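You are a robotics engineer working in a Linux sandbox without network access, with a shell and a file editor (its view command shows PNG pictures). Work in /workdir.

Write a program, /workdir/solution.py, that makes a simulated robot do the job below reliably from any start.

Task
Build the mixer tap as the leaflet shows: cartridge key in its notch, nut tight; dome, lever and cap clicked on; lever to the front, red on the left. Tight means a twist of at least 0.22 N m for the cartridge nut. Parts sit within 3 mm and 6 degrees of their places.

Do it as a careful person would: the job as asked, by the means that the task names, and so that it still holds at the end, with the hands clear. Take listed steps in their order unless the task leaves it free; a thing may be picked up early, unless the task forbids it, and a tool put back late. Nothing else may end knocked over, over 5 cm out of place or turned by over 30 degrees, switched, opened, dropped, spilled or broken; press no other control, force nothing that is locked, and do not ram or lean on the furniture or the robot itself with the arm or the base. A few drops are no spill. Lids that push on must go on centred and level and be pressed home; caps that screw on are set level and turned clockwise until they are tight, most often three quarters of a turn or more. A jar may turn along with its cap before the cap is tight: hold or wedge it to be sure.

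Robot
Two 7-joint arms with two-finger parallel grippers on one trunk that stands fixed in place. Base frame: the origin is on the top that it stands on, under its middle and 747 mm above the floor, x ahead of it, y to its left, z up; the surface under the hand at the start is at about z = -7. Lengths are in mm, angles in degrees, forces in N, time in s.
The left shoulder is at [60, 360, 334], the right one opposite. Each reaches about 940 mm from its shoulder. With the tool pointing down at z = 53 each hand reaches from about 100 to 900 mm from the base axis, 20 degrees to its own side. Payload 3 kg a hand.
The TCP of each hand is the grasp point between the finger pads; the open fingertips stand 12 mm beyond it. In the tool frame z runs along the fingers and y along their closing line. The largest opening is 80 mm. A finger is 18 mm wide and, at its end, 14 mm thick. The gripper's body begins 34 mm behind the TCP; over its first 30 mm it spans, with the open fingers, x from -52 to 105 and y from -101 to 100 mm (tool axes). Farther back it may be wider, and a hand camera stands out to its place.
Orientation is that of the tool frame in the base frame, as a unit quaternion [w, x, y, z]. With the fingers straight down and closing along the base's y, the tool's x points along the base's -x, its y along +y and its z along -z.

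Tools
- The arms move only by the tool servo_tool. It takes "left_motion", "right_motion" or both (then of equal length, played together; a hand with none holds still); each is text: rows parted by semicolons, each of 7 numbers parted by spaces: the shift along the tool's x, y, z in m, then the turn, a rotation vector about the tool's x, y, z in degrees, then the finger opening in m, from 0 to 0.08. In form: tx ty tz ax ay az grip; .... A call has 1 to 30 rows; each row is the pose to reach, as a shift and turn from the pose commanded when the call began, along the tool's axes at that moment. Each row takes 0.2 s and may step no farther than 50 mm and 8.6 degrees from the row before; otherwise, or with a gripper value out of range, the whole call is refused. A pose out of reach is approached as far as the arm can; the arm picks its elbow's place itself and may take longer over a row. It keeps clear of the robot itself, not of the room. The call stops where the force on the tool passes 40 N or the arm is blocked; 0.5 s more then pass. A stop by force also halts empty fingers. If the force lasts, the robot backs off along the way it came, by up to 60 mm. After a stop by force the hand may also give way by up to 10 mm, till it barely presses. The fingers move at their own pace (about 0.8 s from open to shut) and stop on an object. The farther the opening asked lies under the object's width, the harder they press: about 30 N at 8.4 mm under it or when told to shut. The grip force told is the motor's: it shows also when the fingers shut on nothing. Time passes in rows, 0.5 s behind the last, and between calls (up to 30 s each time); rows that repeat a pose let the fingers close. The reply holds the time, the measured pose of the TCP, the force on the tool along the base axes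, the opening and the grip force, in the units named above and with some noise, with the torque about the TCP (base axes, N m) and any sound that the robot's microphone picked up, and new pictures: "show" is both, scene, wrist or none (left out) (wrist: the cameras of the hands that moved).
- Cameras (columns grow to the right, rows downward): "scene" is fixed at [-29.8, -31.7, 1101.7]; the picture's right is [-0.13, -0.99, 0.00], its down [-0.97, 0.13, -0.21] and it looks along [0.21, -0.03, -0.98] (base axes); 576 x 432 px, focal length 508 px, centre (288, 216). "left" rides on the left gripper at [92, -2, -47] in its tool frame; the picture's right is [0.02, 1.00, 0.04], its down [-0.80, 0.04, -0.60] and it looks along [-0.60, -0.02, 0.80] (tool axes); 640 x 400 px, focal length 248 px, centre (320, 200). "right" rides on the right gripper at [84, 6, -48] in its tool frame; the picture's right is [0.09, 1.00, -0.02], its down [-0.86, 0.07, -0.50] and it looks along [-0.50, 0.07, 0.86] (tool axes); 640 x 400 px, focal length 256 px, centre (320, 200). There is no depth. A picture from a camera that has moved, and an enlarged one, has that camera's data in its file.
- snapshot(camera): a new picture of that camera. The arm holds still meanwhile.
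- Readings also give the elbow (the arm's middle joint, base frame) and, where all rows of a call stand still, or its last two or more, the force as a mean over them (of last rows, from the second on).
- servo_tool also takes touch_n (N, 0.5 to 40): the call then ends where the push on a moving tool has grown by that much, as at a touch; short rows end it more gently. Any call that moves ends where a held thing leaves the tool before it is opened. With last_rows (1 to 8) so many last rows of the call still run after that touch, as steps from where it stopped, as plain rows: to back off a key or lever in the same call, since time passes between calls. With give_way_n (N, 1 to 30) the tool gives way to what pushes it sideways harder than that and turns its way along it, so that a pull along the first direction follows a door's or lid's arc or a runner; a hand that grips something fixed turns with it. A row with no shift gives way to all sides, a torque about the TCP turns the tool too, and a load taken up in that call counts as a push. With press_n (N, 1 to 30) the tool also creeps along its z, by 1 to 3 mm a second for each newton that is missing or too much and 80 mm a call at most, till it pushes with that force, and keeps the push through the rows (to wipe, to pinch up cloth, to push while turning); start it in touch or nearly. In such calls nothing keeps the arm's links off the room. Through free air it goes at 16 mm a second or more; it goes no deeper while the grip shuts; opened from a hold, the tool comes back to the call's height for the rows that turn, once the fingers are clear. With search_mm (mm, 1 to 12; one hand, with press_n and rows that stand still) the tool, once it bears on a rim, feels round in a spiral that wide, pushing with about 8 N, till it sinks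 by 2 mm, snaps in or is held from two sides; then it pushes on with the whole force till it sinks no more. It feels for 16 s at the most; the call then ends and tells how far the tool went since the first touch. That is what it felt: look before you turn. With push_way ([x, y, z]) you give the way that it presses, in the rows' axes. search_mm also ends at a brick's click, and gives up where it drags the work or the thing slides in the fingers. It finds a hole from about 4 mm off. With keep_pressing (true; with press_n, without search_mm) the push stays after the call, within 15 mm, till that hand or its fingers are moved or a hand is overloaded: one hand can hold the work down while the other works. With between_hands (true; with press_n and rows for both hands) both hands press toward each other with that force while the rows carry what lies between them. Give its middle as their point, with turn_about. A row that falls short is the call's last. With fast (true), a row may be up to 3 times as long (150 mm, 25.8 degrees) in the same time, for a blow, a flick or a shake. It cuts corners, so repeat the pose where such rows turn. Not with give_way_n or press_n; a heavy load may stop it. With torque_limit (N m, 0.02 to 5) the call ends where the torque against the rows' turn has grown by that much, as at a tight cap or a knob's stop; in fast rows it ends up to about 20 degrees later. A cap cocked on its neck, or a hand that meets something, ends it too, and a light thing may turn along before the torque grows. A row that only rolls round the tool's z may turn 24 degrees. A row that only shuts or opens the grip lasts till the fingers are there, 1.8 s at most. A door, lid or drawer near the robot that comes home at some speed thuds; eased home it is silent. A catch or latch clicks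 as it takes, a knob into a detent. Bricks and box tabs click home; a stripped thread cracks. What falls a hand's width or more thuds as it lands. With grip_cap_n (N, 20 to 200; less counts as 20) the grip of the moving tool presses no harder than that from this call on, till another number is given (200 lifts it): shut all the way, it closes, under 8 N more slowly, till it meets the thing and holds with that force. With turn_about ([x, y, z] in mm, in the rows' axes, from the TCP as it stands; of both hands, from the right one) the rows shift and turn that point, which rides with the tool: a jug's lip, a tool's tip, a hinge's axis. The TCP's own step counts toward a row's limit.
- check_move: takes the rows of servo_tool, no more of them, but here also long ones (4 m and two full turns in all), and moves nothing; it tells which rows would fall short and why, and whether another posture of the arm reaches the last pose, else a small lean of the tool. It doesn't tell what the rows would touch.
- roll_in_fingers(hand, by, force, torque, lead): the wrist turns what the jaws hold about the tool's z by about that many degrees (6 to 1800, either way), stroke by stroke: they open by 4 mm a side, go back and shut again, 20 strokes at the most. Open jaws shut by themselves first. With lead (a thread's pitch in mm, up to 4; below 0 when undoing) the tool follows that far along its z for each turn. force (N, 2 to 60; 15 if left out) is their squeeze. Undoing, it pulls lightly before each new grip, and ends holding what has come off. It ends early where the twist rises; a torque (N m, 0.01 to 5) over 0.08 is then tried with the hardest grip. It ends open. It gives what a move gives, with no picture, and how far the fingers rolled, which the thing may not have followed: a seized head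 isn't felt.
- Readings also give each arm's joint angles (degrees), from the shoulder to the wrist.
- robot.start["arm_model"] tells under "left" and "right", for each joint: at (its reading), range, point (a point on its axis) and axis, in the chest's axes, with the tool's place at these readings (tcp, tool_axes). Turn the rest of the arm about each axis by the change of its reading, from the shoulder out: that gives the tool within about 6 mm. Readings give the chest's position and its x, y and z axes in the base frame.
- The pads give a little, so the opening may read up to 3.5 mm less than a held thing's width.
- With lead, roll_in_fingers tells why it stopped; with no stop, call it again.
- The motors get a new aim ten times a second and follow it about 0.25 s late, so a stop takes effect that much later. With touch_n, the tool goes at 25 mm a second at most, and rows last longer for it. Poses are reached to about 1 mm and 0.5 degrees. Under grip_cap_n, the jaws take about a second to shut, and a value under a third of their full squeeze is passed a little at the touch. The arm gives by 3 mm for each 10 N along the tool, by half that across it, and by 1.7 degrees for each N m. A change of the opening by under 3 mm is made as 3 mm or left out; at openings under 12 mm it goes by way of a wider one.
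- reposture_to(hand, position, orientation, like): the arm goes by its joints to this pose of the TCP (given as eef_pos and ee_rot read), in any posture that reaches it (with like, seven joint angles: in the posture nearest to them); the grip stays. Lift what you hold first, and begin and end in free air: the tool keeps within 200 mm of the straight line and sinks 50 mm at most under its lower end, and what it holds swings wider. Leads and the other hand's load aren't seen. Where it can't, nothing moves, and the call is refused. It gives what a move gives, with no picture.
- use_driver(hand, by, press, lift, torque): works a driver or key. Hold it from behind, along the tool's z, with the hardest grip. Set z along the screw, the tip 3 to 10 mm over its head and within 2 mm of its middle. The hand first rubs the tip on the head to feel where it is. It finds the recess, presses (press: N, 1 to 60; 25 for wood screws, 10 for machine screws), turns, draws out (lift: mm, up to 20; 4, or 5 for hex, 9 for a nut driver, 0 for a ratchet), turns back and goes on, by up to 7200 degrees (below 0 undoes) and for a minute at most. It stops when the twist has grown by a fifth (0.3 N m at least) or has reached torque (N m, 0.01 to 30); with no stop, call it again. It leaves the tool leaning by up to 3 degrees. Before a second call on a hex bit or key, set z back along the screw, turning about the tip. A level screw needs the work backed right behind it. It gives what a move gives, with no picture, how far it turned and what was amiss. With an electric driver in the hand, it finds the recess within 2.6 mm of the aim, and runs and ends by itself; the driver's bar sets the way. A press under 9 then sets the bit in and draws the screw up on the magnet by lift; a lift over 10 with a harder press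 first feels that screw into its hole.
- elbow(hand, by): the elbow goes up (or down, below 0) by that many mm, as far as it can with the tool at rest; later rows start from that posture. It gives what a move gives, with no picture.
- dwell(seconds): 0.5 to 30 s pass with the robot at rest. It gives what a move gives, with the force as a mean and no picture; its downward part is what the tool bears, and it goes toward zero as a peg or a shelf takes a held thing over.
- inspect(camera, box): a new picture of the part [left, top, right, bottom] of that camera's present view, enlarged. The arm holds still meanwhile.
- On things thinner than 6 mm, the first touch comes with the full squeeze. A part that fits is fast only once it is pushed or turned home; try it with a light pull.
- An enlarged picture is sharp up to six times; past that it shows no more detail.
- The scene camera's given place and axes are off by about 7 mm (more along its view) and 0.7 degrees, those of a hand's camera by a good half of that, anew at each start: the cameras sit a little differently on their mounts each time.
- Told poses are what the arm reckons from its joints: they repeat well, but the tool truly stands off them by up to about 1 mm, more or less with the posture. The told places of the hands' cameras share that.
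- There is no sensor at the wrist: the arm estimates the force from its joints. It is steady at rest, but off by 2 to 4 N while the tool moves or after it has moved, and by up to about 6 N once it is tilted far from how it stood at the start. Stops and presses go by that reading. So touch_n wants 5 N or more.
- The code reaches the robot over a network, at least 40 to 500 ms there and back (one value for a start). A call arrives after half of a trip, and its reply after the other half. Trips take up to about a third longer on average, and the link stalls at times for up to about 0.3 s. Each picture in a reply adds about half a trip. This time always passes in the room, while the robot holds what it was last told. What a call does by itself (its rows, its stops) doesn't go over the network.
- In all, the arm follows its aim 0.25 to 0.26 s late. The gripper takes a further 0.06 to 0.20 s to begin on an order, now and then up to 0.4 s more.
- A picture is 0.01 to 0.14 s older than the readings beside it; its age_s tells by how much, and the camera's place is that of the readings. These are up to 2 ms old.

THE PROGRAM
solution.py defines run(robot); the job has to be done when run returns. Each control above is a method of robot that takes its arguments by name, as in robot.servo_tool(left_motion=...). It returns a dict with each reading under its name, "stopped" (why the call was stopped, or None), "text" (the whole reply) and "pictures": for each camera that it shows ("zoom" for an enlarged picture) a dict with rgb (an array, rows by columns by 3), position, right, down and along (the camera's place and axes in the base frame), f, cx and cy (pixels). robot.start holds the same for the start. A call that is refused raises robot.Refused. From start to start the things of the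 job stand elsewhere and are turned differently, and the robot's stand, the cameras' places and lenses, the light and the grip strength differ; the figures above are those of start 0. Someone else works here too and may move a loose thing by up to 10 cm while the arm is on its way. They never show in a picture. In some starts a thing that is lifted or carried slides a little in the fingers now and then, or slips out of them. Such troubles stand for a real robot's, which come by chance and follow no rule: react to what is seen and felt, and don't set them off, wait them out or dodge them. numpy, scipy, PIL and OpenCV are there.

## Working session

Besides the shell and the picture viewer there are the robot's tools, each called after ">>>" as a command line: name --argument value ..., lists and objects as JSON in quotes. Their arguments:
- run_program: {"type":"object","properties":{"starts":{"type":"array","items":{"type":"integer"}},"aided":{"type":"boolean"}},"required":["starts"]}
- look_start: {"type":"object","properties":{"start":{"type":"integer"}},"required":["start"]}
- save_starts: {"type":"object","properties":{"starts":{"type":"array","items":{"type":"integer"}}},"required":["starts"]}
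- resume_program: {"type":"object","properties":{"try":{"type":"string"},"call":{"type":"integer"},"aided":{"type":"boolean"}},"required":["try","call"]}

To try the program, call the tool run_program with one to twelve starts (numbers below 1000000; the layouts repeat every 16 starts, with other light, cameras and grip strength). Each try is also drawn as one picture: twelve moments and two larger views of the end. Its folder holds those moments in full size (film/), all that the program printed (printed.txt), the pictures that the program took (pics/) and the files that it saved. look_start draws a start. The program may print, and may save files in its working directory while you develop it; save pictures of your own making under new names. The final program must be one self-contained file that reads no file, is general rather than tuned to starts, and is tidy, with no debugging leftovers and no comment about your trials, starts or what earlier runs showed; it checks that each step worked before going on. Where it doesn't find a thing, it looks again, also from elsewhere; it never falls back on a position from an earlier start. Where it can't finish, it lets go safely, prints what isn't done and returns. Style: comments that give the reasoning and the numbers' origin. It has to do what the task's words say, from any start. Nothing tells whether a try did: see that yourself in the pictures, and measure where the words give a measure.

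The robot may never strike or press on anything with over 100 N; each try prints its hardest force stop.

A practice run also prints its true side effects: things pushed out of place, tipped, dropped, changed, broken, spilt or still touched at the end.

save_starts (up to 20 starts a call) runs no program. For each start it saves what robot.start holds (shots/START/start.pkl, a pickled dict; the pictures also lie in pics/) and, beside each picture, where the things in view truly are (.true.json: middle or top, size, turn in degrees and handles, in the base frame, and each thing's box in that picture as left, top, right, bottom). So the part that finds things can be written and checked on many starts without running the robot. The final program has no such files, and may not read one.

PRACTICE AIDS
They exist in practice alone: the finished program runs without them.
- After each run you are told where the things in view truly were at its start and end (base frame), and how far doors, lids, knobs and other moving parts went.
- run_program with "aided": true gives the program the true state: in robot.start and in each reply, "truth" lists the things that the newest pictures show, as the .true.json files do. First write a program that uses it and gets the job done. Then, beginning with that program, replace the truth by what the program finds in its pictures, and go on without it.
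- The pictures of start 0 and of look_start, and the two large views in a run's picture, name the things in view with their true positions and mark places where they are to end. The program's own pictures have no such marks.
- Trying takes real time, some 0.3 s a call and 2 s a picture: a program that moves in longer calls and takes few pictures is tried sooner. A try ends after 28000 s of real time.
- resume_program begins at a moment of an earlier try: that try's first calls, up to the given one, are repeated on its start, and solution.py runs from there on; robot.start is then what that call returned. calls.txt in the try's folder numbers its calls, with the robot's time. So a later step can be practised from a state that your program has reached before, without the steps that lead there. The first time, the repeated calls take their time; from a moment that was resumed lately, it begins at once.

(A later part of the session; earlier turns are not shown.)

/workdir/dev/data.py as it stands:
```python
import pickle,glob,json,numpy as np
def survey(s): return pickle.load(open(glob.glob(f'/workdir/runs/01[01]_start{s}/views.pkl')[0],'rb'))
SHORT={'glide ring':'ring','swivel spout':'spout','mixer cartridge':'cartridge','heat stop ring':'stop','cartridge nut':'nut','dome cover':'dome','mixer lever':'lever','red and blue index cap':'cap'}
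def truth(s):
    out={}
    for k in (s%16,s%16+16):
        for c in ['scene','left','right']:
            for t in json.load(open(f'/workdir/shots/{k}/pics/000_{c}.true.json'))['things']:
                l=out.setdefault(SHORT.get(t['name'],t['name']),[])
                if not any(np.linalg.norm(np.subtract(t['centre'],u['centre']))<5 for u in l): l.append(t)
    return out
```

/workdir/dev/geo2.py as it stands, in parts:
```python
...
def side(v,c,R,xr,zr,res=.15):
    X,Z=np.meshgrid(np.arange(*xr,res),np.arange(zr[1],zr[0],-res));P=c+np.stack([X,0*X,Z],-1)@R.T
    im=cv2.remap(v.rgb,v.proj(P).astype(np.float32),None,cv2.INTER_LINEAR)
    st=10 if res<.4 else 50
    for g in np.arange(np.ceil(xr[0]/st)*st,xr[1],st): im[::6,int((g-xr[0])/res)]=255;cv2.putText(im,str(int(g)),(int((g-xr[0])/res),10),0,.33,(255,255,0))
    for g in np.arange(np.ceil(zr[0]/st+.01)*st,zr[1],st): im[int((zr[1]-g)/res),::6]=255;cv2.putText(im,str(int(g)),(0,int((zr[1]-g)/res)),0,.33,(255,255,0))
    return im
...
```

View /workdir/dev/m.png

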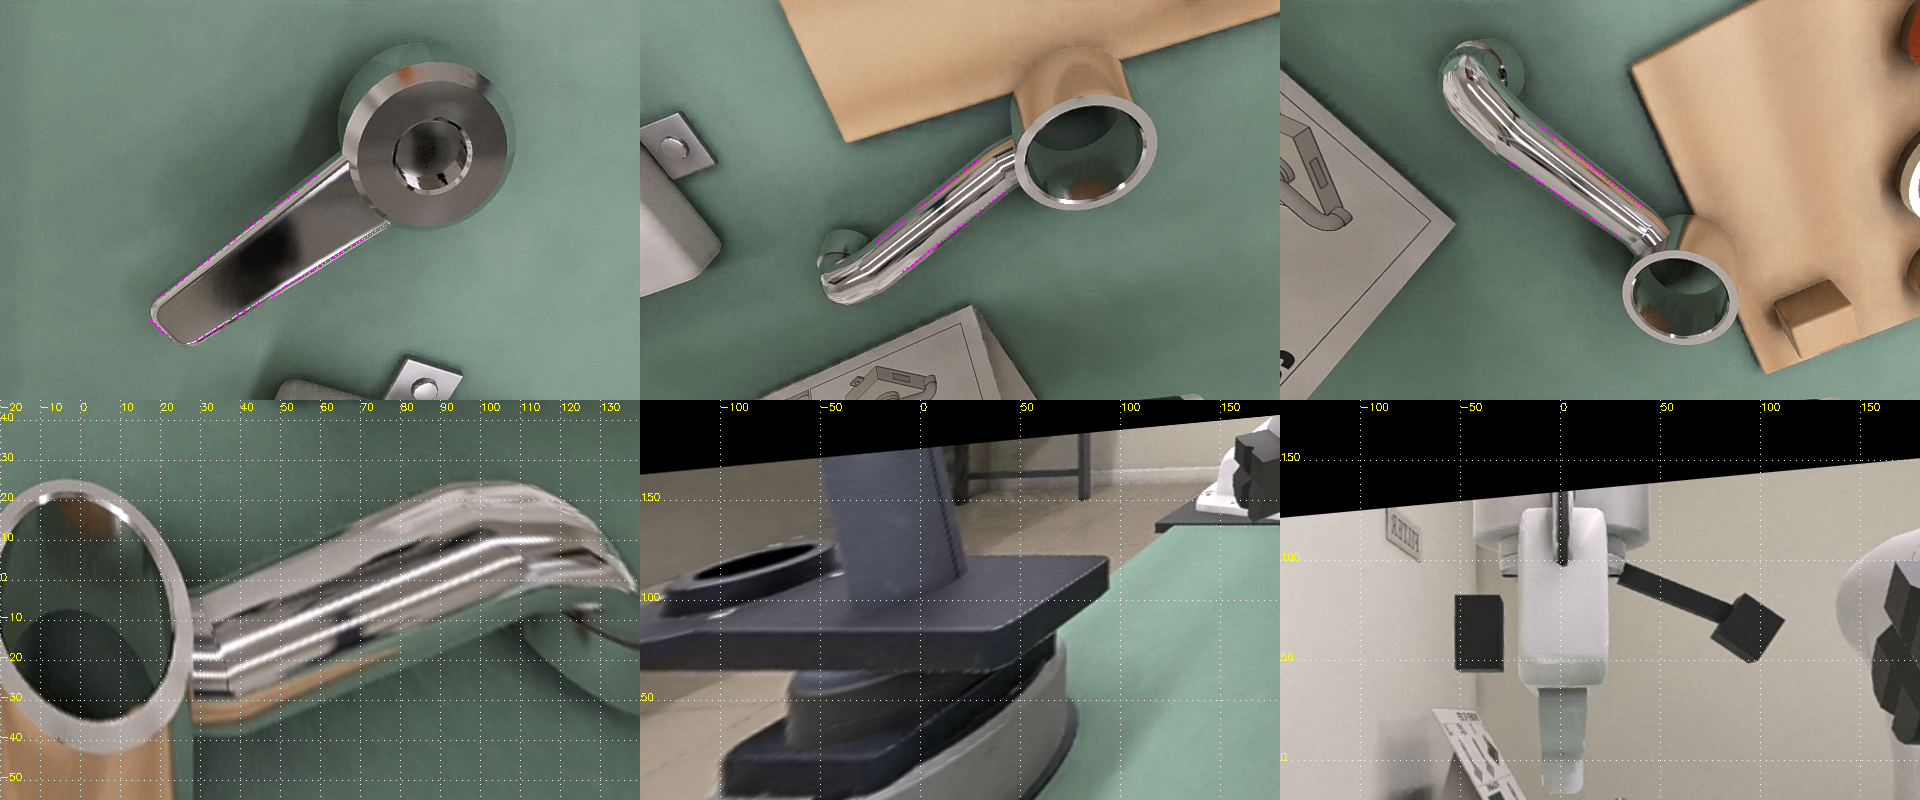

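```bash
cd /workdir && mkdir -p src
cat > src/1_head.py <<'EOF'
"""Builds the mixer tap of the leaflet with a two-armed robot.

Each hand first calibrates its camera on its own finger pads. The table is then surveyed from
above, and the nine parts are fitted in the leaflet's order. Every part is measured by matching
a model of its edges to close pictures: before the grip, in the hand, and again in its seat.

Lengths are in mm, angles in degrees, forces in N. Poses are 4 x 4 matrices in the base frame.
"""
import itertools
import re
from dataclasses import dataclass, field

import cv2
import numpy as np
from scipy.spatial.transform import Rotation


# --------------------------------------------------------------------------------------------
# Poses
# --------------------------------------------------------------------------------------------

def shift(x=0.0, y=0.0, z=0.0):
    pose = np.eye(4)
    pose[:3, 3] = x, y, z
    return pose


def turn(x=0.0, y=0.0, z=0.0):
    """The turn by a rotation vector."""
    pose = np.eye(4)
    pose[:3, :3] = cv2.Rodrigues(np.radians([float(x), float(y), float(z)]))[0]
    return pose


def placed(pose, position):
    """The same orientation at another position."""
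    pose = pose.copy()
    pose[:3, 3] = position
    return pose


def inverse(pose):
    return np.linalg.inv(pose)


def apply(pose, points):
    return np.asarray(points, float) @ pose[:3, :3].T + pose[:3, 3]


def rotation_vector(pose):
    return Rotation.from_matrix(pose[:3, :3]).as_rotvec(degrees=True)


def unit(vectors):
    return vectors / (np.linalg.norm(vectors, axis=-1, keepdims=True) + 1e-12)


def heading(vector):
    return float(np.degrees(np.arctan2(vector[1], vector[0])))


def wrap(angle):
    return (angle + 180.0) % 360.0 - 180.0


def lean(pose):
    """The angle between a pose's z axis and the vertical."""
    return float(np.degrees(np.arccos(np.clip(pose[2, 2], -1.0, 1.0))))


def gap(a, b):
    """The distance between two poses as seen from above."""
    return float(np.linalg.norm(a[:2, 3] - b[:2, 3]))


class Trouble(Exception):
    """A step didn't work out; it may be tried again."""


EOF
cat > src/2_shapes.py <<'EOF'
# --------------------------------------------------------------------------------------------
# The parts' shapes
# --------------------------------------------------------------------------------------------

def around(radius, z, count=16, start=0.0, end=360.0):
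    """Points on a level arc."""
    angles = np.radians(start + (np.arange(count) + 0.5) * (end - start) / count)
    return np.c_[radius * np.cos(angles), radius * np.sin(angles), np.full(count, float(z))]


def between(a, b, count=8):
    return np.linspace(np.array(a, float), np.array(b, float), count)


def mirrored(*lines):
    """Lines together with their images across the plane y = 0."""
    return [(np.multiply(a, (1, s, 1)), np.multiply(b, (1, s, 1)))
            for a, b in lines for s in (1, -1)]


@dataclass
class Shape:
    """What shows of a part. Its origin is the middle of its main top face, z is its axis and x
    points to its one-sided feature (notch, tube, key, handle, red half).

    The sizes were triangulated from close pictures. All parts of a kit share one scale, which
    is measured on the tap's body.
    """
    height: float                                  # from its foot up to the origin
    circles: list                                  # edges: (radius, z), the two plainest first
    solids: list                                   # (inner radius, outer radius, bottom, top)
    colours: list                                  # (name, points), the same all round
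    lines: list = field(default_factory=list)      # straight edges: (end, end)
    rods: list = field(default_factory=list)       # cylinders seen in outline: (end, end, radius)
    marks: list = field(default_factory=list)      # (name, points) that tell where x points
    limb: list = field(default_factory=list)       # balls (middle, radius) round what sticks out


SHAPES = {
    'body': Shape(
        height=96.3,
        circles=[(20.7, -1.0), (17.7, -1.1), (20.0, 0.0), (18.8, 0.0)],
        solids=[(17.7, 20.7, -60.0, -0.5)],
        colours=[('warm', around(19.3, 0.0)), ('warm', around(9.0, 0.0))],
        lines=mirrored(((17.4, 3.5, -1.5), (17.4, 3.5, -11.0)),
                       ((18.3, 3.5, 0.0), (19.9, 3.5, 0.0))),
        rods=[((0, 0, -3), (0, 0, -55), 20.7)]),
    'ring': Shape(
        height=6.2,
        circles=[(25.7, 0.0), (21.15, -1.1), (25.7, -6.2), (21.15, -5.1)],
        solids=[(21.15, 25.7, -6.2, 0.0)],
        colours=[('white', around(23.7, 0.0))]),
    'spout': Shape(
        height=35.5,
        circles=[(25.65, 0.0), (21.2, -1.2), (22.05, 0.0), (21.15, -34.3)],
        solids=[(21.15, 25.65, -35.5, 0.0)],
        colours=[('bare', around(23.8, 0.0))],
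        rods=[((38, 0, -16.9), (92, 0, 5.8), 8.8)],
        marks=[('grey', between((40, 0, -16), (110, 0, 10), 12))],
        limb=[((35, 0, -18), 11), ((50, 0, -12), 11), ((65, 0, -6), 11), ((80, 0, 1), 11),
              ((95, 0, 7), 11), ((110, 0, 6), 12), ((121, 0, -2), 12), ((122, 0, -12), 12)]),
    'cartridge': Shape(
        height=33.8,
        circles=[(17.3, 0.0), (11.4, 12.8), (17.45, -21.3), (17.45, -26.7), (17.2, -33.3)],
        solids=[(0, 17.3, -33.8, 0.0), (0, 11.4, 0.0, 12.8), (0, 6.0, 12.8, 30.0)],
        colours=[('blue', around(14.6, 0.0)), ('white', around(9.0, 12.8))],
        lines=mirrored(((15.9, 2.6, 0), (20.3, 2.6, 0)), ((20.7, 0.2, 0), (20.7, 2.2, 0)),
                       ((15.5, 0.2, 0), (15.5, 2.2, 0))),
        rods=[((0, 0, -2), (0, 0, -31), 17.3)],
        marks=[('warm', around(1.3, 0.0, 6) + (18.1, 0, 0))]),
    'nut': Shape(
        height=17.7,
        circles=[(23.3, 0.0), (12.15, -1.2), (12.95, 0.0), (12.15, -3.0), (23.3, -17.7)],
        solids=[(12.15, 23.3, -3.0, 0.0), (21.0, 23.3, -17.7, -2.0)],
        colours=[('warm', around(15.0, 0.0)), ('warm', around(21.0, 0.0)),
                 ('dark', around(5.0, -2.0, 8))]),
    'stop': Shape(
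        height=7.8,
        circles=[(16.3, 0.0), (11.8, -0.9), (12.6, 0.0), (16.3, -7.8), (11.8, -6.8)],
        solids=[(11.8, 16.3, -7.8, 0.0)],
        colours=[('red', around(14.3, 0.0))]),
    'dome': Shape(
        height=27.3,
        circles=[(17.1, 0.0), (17.1, -10.0), (26.6, -27.3)],
        solids=[(17.1, 21.5, -10.0, 0.0), (21.0, 25.0, -10.0, -4.0), (23.6, 26.6, -27.3, -8.0)],
        colours=[('bare', around(18.6, 0.0)), ('bare', around(20.8, -1.0)),
                 ('dark', around(5.0, -8.0, 8))],
        rods=[((0, 0, -11), (0, 0, -26), 26.6)]),
    'lever': Shape(
        height=27.1,
        circles=[(19.2, 0.0), (9.2, -0.8), (10.2, 0.0), (22.7, -4.0)],
        solids=[(9.2, 19.2, -8.0, 0.0), (9.2, 22.7, -27.1, -4.0)],
        colours=[('grey', around(12.5, 0.0)), ('grey', around(17.0, 0.0))],
        lines=mirrored(((28, 11.35, -3.1), (82, 8.5, 3.5)), ((87.9, 0.5, 3.5), (87.9, 5, 3.5))),
        marks=[('grey', between((30, 4, -2), (82, 4, 4))),
               ('grey', between((30, -4, -2), (82, -4, 4)))],
        limb=[((32, 0, -4), 12), ((48, 0, -2), 11.5), ((64, 0, 0), 11), ((79, 0, 1), 10.5)]),
    'cap': Shape(
        height=13.0,
        circles=[(7.6, 0.0), (8.6, -0.3), (8.8, -12.2)],
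        solids=[(0, 8.8, -13.0, 0.0)],
        colours=[('vivid', around(4.5, 0.0))],
        lines=mirrored(((0, 0.4, 0), (0, 6.8, 0))),
        rods=[((0, 0, -1.5), (0, 0, -11.5), 8.8)],
        marks=[('red', around(4.5, 0.0, 6, -70, 70)), ('blue', around(4.5, 0.0, 6, 110, 250))]),
}

# A finger pad's plainest edges in the tool frame, with y counted from its gripping face: its
# two seams with the light finger, its upper rear edge, and the outline of its rounded tip.
PAD_EDGES = [((8.75, 9.45, -4.0), (8.75, 9.45, 8.5)), ((-7.5, 8.2, -5.3), (7.5, 8.2, -5.3)),
             ((-8.75, 0.8, -5.3), (-8.75, 7.4, -5.3)), ((7.7, 1.5, 10.9), (7.7, 8.6, 10.9))]
TIP = 12.0  # the fingertips beyond the TCP


EOF
cat > src/3_vision.py <<'EOF'
# --------------------------------------------------------------------------------------------
# Pictures, and matching shapes to them
# --------------------------------------------------------------------------------------------

def ramp(value, low, high):
    return np.clip((value - low) / (high - low), 0.0, 1.0)


def sample(image, pixels):
    """An image's values between its pixels; zero outside of it."""
    flat = pixels.reshape(-1, 2).astype(np.float32)
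    table = np.resize(flat, (-(-len(flat) // 512), 512, 2))  # remap wants short rows
    values = cv2.remap(image, table, None, cv2.INTER_LINEAR).reshape(table.size // 2, -1)
    return values[:len(flat)].reshape(*pixels.shape[:-1], values.shape[1])


def chroma(rgb):
    """Red and blue against green, as logarithms: shade and exposure hardly change them."""
    return np.log((rgb[..., ::2] + 8.0) / (rgb[..., 1:2] + 8.0))


class View:
    """A picture from a hand's camera, with the poses of the camera and of the fingers."""

    def __init__(self, rgb, focal, centre, camera, tool, opening, palette):
        self.image = cv2.GaussianBlur(rgb.astype(np.float32), (0, 0), 0.9)
        self.size = np.array(rgb.shape[1::-1])
        self.focal, self.centre = focal, np.array(centre) - 0.5
        self.camera, self.eye = camera, camera[:3, 3]
        self.tool, self.opening, self.palette = tool, opening, palette
        self.slopes = [cv2.Sobel(self.image, -1, *order, scale=1 / 8) for order in ((1, 0), (0, 1))]

    def project(self, points):
        local = (points - self.eye) @ self.camera[:3, :3]
        return self.centre + self.focal * local[..., :2] / np.maximum(local[..., 2:], 1.0)

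    def pixel_size(self, point):
        return max((point - self.eye) @ self.camera[:3, 2], 1.0) / self.focal

    def on_level(self, points, z):
        """Where the lines of sight through these points meet a level plane."""
        rays = points - self.eye
        return self.eye + rays * (z - self.eye[2]) / rays[..., 2:]

    def trace(self, points, tangents):
        """The pixels of points on edges, and the normals of the edges there."""
        pixels = self.project(points)
        along = unit(self.project(points + 0.01 * tangents) - pixels)
        return pixels, along[..., ::-1] * (1, -1)

    def shows(self, points):
        """Which points lie in the picture and not behind a finger."""
        pixels = self.project(points)
        inside = np.all((pixels > 3) & (pixels < self.size - 4), axis=-1)
        local, eye = apply(inverse(self.tool), points), apply(inverse(self.tool), self.eye)
        for x in (-9.5, -5.0, 0.0, 5.0, 9.5):
            part = (x - eye[0]) / (local[..., :1] - eye[0] + 1e-9)
            crossing = eye + part * (local - eye)
            y, z = abs(crossing[..., 1]) - self.opening / 2, crossing[..., 2]
            slant = np.clip(-0.65 * (z + 6), 0, 12)  # above the pad the finger bends outward
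            finger = np.where(z > -6.3, (y > -1) & (y < 15), (y > 7 + 0.3 * slant) & (y < 17 + slant))
            inside &= ~(finger & (z < TIP + 1) & (part[..., 0] > 0) & (part[..., 0] < 1.01))
        return inside

    def colour(self, name, points):
        """How well the colours at these points fit a name, from 0 to 1."""
        return self.palette.rate(name, sample(self.image, self.project(points)))


class Palette:
    """Names for colours under one camera's cast, from its view of white and of the table."""

    def __init__(self):
        self.white = np.zeros(2)
        self.table = np.array([-0.27, -0.12])
        self.brightness = 140.0

    def rate(self, name, rgb):
        red, blue = np.moveaxis(chroma(rgb) - self.white, -1, 0)
        # The top is green and no part is, save where chrome mirrors the top.
        bare = ramp(red, 0.7 * self.table[0], 0.4 * self.table[0])
        light = rgb[..., 1] / self.brightness
        if name == 'bare':
            return bare
        if name == 'grey':
            return bare * ramp(red - blue, 0.42, 0.25)
        if name == 'white':
            return bare * ramp(red - blue, 0.35, 0.18) * ramp(light, 0.6, 0.9)
        if name == 'dark':
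            return ramp(light, 0.75, 0.5)
        if name == 'warm':  # brass, copper, the yellow key, and wood as well
            return ramp(red - blue, 0.12, 0.35) * ramp(red, 0.9, 0.65)
        is_red = ramp(red, 0.15, 0.45) * ramp(red + blue, -0.05, 0.15)
        is_blue = ramp(blue, 0.08, 0.25) * ramp(red, 0.1, -0.1)
        return {'red': is_red, 'blue': is_blue, 'vivid': np.maximum(is_red, is_blue)}[name]


def grain(slope_x, slope_y, blur, floor=2.5):
    """The direction of the edges at each pixel as (cos, sin) of twice its angle, so that light
    to dark and dark to light count alike. Slopes under the floor are taken for noise."""
    xx, yy, xy = (np.einsum('ijk,ijk->ij', a, b) for a, b in
                  ((slope_x, slope_x), (slope_y, slope_y), (slope_x, slope_y)))
    power = xx + yy
    # Dividing by the strongest slope nearby keeps strong edges as narrow as weak ones.
    norm = cv2.dilate(power, np.ones((5, 5), np.uint8)) + np.float32(3 * floor ** 2)
    field_ = np.dstack([(xx - yy) / norm, 2 * xy / norm])
    return cv2.GaussianBlur(field_, (0, 0), blur) * np.float32(np.hypot(1.0, blur / 0.8))


def doubled(normals):
    x, y = normals[..., 0], normals[..., 1]
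    return np.stack([x * x - y * y, 2 * x * y], axis=-1)


def along_lines(lines, spacing):
    """Points and tangents along straight edges."""
    points, tangents = [np.zeros((0, 3))], [np.zeros((0, 3))]
    for a, b in lines:
        count = int(np.clip(np.linalg.norm(np.subtract(b, a)) / spacing, 4, 24))
        points.append(between(a, b, count))
        tangents.append(np.tile(unit(np.subtract(b, a)), (count, 1)))
    return np.vstack(points), np.vstack(tangents)


class Model:
    """A shape at the kit's scale. `screens` are (model, pose) of things that may hide it."""

    def __init__(self, kind, scale, screens=(), round_only=False):
        self.kind, self.shape, self.scale = kind, SHAPES[kind], scale
        self.screens, self.round_only = screens, round_only

    def world(self, pose, points):
        return apply(pose, self.scale * np.asarray(points, float))

    def hides(self, pose, eye, points):
        local, eye = (apply(inverse(pose), p) / self.scale for p in (points, eye))
        steps = np.r_[0:12:1.0, 12:70:2.0]
        way = local[:, None] + unit(eye - local)[:, None] * steps[:, None]
        radius, z = np.hypot(way[..., 0], way[..., 1]), way[..., 2]
        hidden = np.zeros(len(points), bool)
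        for inner, outer, bottom, top in self.shape.solids:
            hidden |= np.any((radius > inner + 0.4 * (inner > 0)) & (radius < outer - 0.2)
                             & (z > bottom + 0.1) & (z < top - 0.5), axis=1)
        return hidden

    def visible(self, view, pose, points):
        seen = view.shows(points)
        for model, at in [(self, pose), *self.screens]:
            seen &= ~model.hides(at, view.eye, points)
        return seen

    def straight_edges(self, view, pose):
        """Points and tangents, in the shape's frame, of its lines and of its rods' outlines."""
        eye = apply(inverse(pose), view.eye) / self.scale
        lines = [] if self.round_only else list(self.shape.lines)
        for a, b, radius in self.shape.rods:
            if not (self.round_only and a[0]):
                aside = radius * unit(np.cross(np.subtract(b, a), eye - a))
                lines += [(a + aside, b + aside), (a - aside, b - aside)]
        return along_lines(lines, 1.5)

    def edges(self, view, pose):
        """Points and tangents of the edges that this view shows."""
        points, tangents = ([part] for part in self.straight_edges(view, pose))
        for radius, z in self.shape.circles:
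            points.append(around(radius, z, 60))
            tangents.append(around(1.0, 0.0, 60, 90, 450))
        points = self.world(pose, np.vstack(points))
        seen = self.visible(view, pose, points)
        return points[seen], np.vstack(tangents)[seen] @ pose[:3, :3].T

    def colour_fit(self, view, pose, patches):
        """How well the patches that show have their colours; None if none shows."""
        rates = []
        for name, points in patches:
            points = self.world(pose, points)
            seen = self.visible(view, pose, points)
            if seen.any():
                rates.append(view.colour(name, points[seen]).mean())
        return float(np.mean(rates)) if rates else None


class Pads:
    """The two finger pads as a model, with the tool frame for its own."""

    @staticmethod
    def edges(view, pose):
        out = np.array([0, view.opening / 2, 0])
        points, tangents = along_lines(mirrored(*[(a + out, b + out) for a, b in PAD_EDGES]), 0.6)
        return apply(pose, points), tangents @ pose[:3, :3].T


def nearest_edges(view, pixels, normals, reach):
    """For each pixel, the offset along its normal to the likeliest edge, and if there is one."""
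    offsets = np.linspace(-reach - 1, reach + 1, 2 * int(np.ceil(2 * reach)) + 5)
    way = pixels[:, None] + offsets[:, None] * normals[:, None]
    slope_x, slope_y = (sample(slope, way) for slope in view.slopes)
    nx, ny = normals[:, None, :1], normals[:, None, 1:]
    across = np.linalg.norm(slope_x * nx + slope_y * ny, axis=-1)
    along = np.linalg.norm(slope_x * ny - slope_y * nx, axis=-1)[:, 1:-1]
    before, here, after = across[:, :-2], across[:, 1:-1], across[:, 2:]
    peaks = (here > before) & (here >= after) & (here > 2.5) & (here > 2 * along)
    merit = peaks * np.sqrt(np.minimum(here, 16)) * np.exp(-(offsets[1:-1] / reach) ** 2)
    best = np.arange(len(pixels)), merit.argmax(axis=1)
    bend = np.minimum(before[best] - 2 * here[best] + after[best], -1e-6)
    finer = np.clip(0.5 * (before[best] - after[best]) / bend, -1, 1) * (offsets[1] - offsets[0])
    return offsets[1:-1][best[1]] + finer, peaks[best] * ramp(here[best], 2.0, 6.0)


def refine(views, model, pose, slack, reaches=(1.4, 0.9, 0.5, 0.35, 0.35), anchor=None):
    """Moves a model's edges onto the pictures' edges by robust least squares.

    `slack` is how far the pose may be off the anchor, along and about the anchor's own axes.
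    Returns the pose and the share of the model's edges that were found in place.
    """
    anchor = pose if anchor is None else anchor
    hold = 1 / np.maximum(slack, 1e-3) ** 2
    share = 0.0
    for reach in reaches:
        off = inverse(anchor) @ pose
        matrix, vector = np.diag(hold), -hold * np.r_[off[:3, 3], rotation_vector(off)]
        found, count = 0.0, 0
        for view in views:
            points, tangents = model.edges(view, pose)
            if not len(points):
                continue
            size = view.pixel_size(pose[:3, 3])
            pixels, normals = view.trace(points, tangents)
            offsets, trust = nearest_edges(view, pixels, normals, max(reach / size, 1.5))
            motions = [axis + 0 * points for axis in anchor[:3, :3].T]
            motions += [np.radians(np.cross(axis, points - pose[:3, 3])) for axis in anchor[:3, :3].T]
            slopes = np.stack([np.sum((view.project(points + 0.01 * m) - pixels) * normals, 1)
                               for m in motions], axis=1) * 100
            # Neighbouring points err alike, so each counts as if it were good to 0.4 mm only.
            weights = trust / (1 + (offsets / max(0.4 * reach / size, 0.7)) ** 2) * (size / 0.4) ** 2
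            matrix += slopes.T @ (slopes * weights[:, None])
            vector += slopes.T @ (offsets * weights)
            found += np.sum(trust * (abs(offsets) < max(0.25 / size, 0.8)))
            count += len(points)
        step = anchor[:3, :3] @ np.linalg.solve(matrix, vector).reshape(2, 3).T
        pose = placed(turn(*step[:, 1]) @ pose, pose[:3, 3] + step[:, 0])
        share = found / max(count, 40)
    return pose, share


def match(views, model, guesses, span, slack, step=0.8, keep=4):
    """The best fit of a model near any of the guessed poses; `span` is how far to look along
    the first guess's axes. Returns what `refine` returns."""
    grids = [np.arange(-(s // step), s // step + 1) * step for s in span]
    shifts = np.stack(np.meshgrid(*grids), -1).reshape(-1, 3) @ guesses[0][:3, :3].T
    scores = np.zeros((len(guesses), len(shifts)))
    for view in views:
        blur = max(0.5 * step / view.pixel_size(guesses[0][:3, 3]), 0.6)
        directions = grain(*view.slopes, min(blur, 12.0))
        for row, guess in zip(scores, guesses):
            points, tangents = (part[::2] for part in model.edges(view, guess))
            if len(points):
                seen = sample(directions, view.project(points + shifts[:, None]))
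                agree = np.einsum('ijk,jk->ij', seen, doubled(view.trace(points, tangents)[1]))
                row += np.minimum(agree, 1.0).sum(axis=1) / max(len(points), 20)
    fits = []
    for _ in range(keep):
        i, j = np.unravel_index(scores.argmax(), scores.shape)
        start = placed(guesses[i], guesses[i][:3, 3] + shifts[j])
        fits.append(refine(views, model, start, slack, anchor=guesses[i]))
        scores[i, np.linalg.norm(shifts - shifts[j], axis=1) < 2.5] = -np.inf
    return max(fits, key=lambda fit: fit[1])


EOF
cat > dev/build.py <<'EOF'
import glob,sys
src=''.join(open(f).read() for f in sorted(glob.glob('/workdir/src/*.py'))).rstrip()+'\n'
open('/workdir/dev/sol.py','w').write(src)
extra=''.join('\n\n'+open(f'/workdir/dev/{n}.py').read() for n in sys.argv[1:])
open('/workdir/solution.py','w').write(src+extra)
EOF
cat > dev/t_pad.py <<'EOF'
import sys,time; sys.path.insert(0,'dev')
import sol
from sol import *
from data import *
def told(p):
    T=np.eye(4);T[:3,:3]=Rotation.from_matrix(np.c_[p['right'],p['down'],p['along']]).as_matrix();T[:3,3]=p['position'];return T
def tool(r,side):
    q=r[side+'_ee_rot'];T=np.eye(4);T[:3,:3]=Rotation.from_quat([*q[1:],q[0]]).as_matrix();T[:3,3]=r[side+'_eef_pos'];return T
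def padviews(d,side):
    M=inverse(tool(d['start'],side))@told(d['start']['pictures'][side])
    return M,[View(z['rgb'],z['f'],(z['cx'],z['cy']),M,np.eye(4),r[side+'_gripper_width'],None) for z,r in [d[f'{side}_{k}'] for k in('pad80_-1','pad80_1','pad14')]]
if __name__=='__main__':
  out={};X=[];res=[]
  for s in range(16,32):
    d=survey(s)
    for side in('left','right'):
        M,V=padviews(d,side);t=time.time()
        P,q=match(V,Pads,[np.eye(4)],(9,9,9),(4,4,4,.4,.4,.4),step=1.2)
        x=np.r_[P[:3,3],rotation_vector(P)];X.append(x);out[s,side]=(M,P)
        rr=[]
        for v in V:
            for k,(a,b) in enumerate(mirrored(*[(a+np.array([0,v.opening/2,0]),b+np.array([0,v.opening/2,0])) for a,b in PAD_EDGES])):
                p,tg=along_lines([(a,b)],.6);o,w=nearest_edges(v,*v.trace(apply(P,p),tg),4)
                rr.append(np.median(o[w>.5]) if (w>.5).sum()>5 else np.nan)
        res.append(rr)
        print(s,side[0],M[:3,3].round(0),x.round(2),round(q,2),round(time.time()-t,1))
  X=np.array(X);print(X.mean(0).round(2),X.std(0).round(2));print(np.nanmean(res,0).reshape(3,8).round(2),np.nanstd(res,0).reshape(3,8).round(2))
  pickle.dump(out,open('dev/cal.pkl','wb'))
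EOF
python3 dev/build.py && python3 -W ignore dev/t_pad.py
```

```text
16 l [ 92.   7. -50.] [ 2.98 -1.93 -4.13 -0.09  0.19 -0.1 ] 0.66 0.2
16 r [ 89.   3. -47.] [ 3.61 -5.52 -5.16  0.38  0.16 -0.12] 0.62 0.1
17 l [ 85.   2. -46.] [ 1.54  4.17 -1.26 -0.09  0.2  -0.29] 0.64 0.1
17 r [ 87.   3. -50.] [-3.71  5.47  6.01 -0.18  0.16 -0.03] 0.67 0.1
18 l [ 84.   0. -48.] [ 5.89 -0.44 -9.64 -0.25  0.03  0.02] 0.44 0.1
18 r [ 87.   5. -47.] [ 2.53  1.15 -3.22  0.42  0.12 -0.11] 0.6 0.1
19 l [ 89.   2. -52.] [ 1.46  0.89 -6.37 -0.09  0.12  0.03] 0.64 0.1
19 r [ 91.   1. -50.] [-2.22  2.18 -4.6   0.43  0.05 -0.39] 0.42 0.1
20 l [ 87.  -4. -47.] [  3.89  -2.09 -10.15  -0.16   0.    -0.15] 0.41 0.1
20 r [ 83.   2. -47.] [ 0.22  2.09  0.95 -0.25  0.14 -0.03] 0.67 0.1
21 l [ 91.  -2. -50.] [ 5.05  2.11 -2.9  -0.12  0.2  -0.12] 0.66 0.1
21 r [ 92.   2. -47.] [-4.59 -1.47 -0.22 -0.01  0.06  0.08] 0.45 0.1
22 l [ 94.  -3. -52.] [-1.55 -2.64 -1.21 -0.03  0.03  0.53] 0.38 0.1
22 r [ 85.   0. -49.] [-1.38  1.45 -3.1   0.25  0.   -0.02] 0.53 0.1
23 l [ 87.   0. -50.] [ 0.79  1.51 -2.85 -0.28  0.19  0.05] 0.67 0.1
23 r [ 89.  -3. -50.] [-5.69  0.1   7.38 -0.1   0.05 -0.16] 0.66 0.1
24 l [ 89.   7. -48.] [ 1.39  4.36 -1.21  0.22  0.25 -0.4 ] 0.66 0.1
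24 r [ 92.   6. -50.] [-3.38 -2.29  2.31 -0.01  0.26 -0.28] 0.67 0.1
25 l [ 86.   3. -49.] [ 1.99  1.65 -7.31 -0.01 -0.   -0.01] 0.51 0.1
25 r [ 89.  -6. -51.] [-5.56  0.53  1.94  0.4   0.24 -0.23] 0.66 0.1
26 l [ 93.   2. -53.] [ 5.12  1.76 -1.07 -0.45  0.25  0.44] 0.66 0.1
26 r [ 89.  -6. -49.] [ 0.54 -0.2  -2.37  0.22  0.19 -0.35] 0.67 0.1
27 l [ 86.   3. -46.] [ 5.16 -1.06 -4.45  0.13  0.19 -0.  ] 0.62 0.1
27 r [ 89.  -2. -47.] [-2.3   0.54  6.18  0.15  0.19 -0.17] 0.66 0.1
28 l [ 91.   3. -51.] [-0.48 -1.76  1.83 -0.16  0.25  0.26] 0.66 0.1
28 r [ 89.  -6. -48.] [-2.18  1.51 -0.2   0.19  0.22  0.06] 0.6 0.1
29 l [ 90.  -2. -49.] [ 2.6  -3.43  1.39 -0.35  0.15  0.42] 0.66 0.1
29 r [ 91.   3. -51.] [ 6.51  0.75 -6.14  0.14  0.19  0.1 ] 0.67 0.1
30 l [ 85.  -0. -50.] [ 1.9   0.63 -7.12  0.11  0.03  0.1 ] 0.48 0.1
30 r [ 93.  -3. -51.] [-1.91  1.39 -3.45  0.26  0.1  -0.52] 0.66 0.1
31 l [ 90.   0. -47.] [ 3.21  1.9  -3.57 -0.15  0.05 -0.28] 0.51 0.2
31 r [ 88.   1. -48.] [-1.77  3.26  8.    0.3   0.22 -0.11] 0.63 0.1
[ 0.61  0.52 -1.74  0.03  0.14 -0.06] [3.33 2.32 4.49 0.23 0.08 0.24]
[[  nan -0.44   nan  1.4    nan -1.15   nan -0.16]
 [ 0.34   nan -1.29   nan  1.13   nan  0.17   nan]
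 [ 0.38 -0.38  1.04 -1.04  1.1  -1.03  0.07 -0.12]] [[ nan 0.29  nan 0.53  nan 0.38  nan 0.52]
 [0.21  nan 0.43  nan 0.64  nan 0.45  nan]
 [0.53 0.43 0.45 0.67 0.35 0.34 0.65 0.76]]
```

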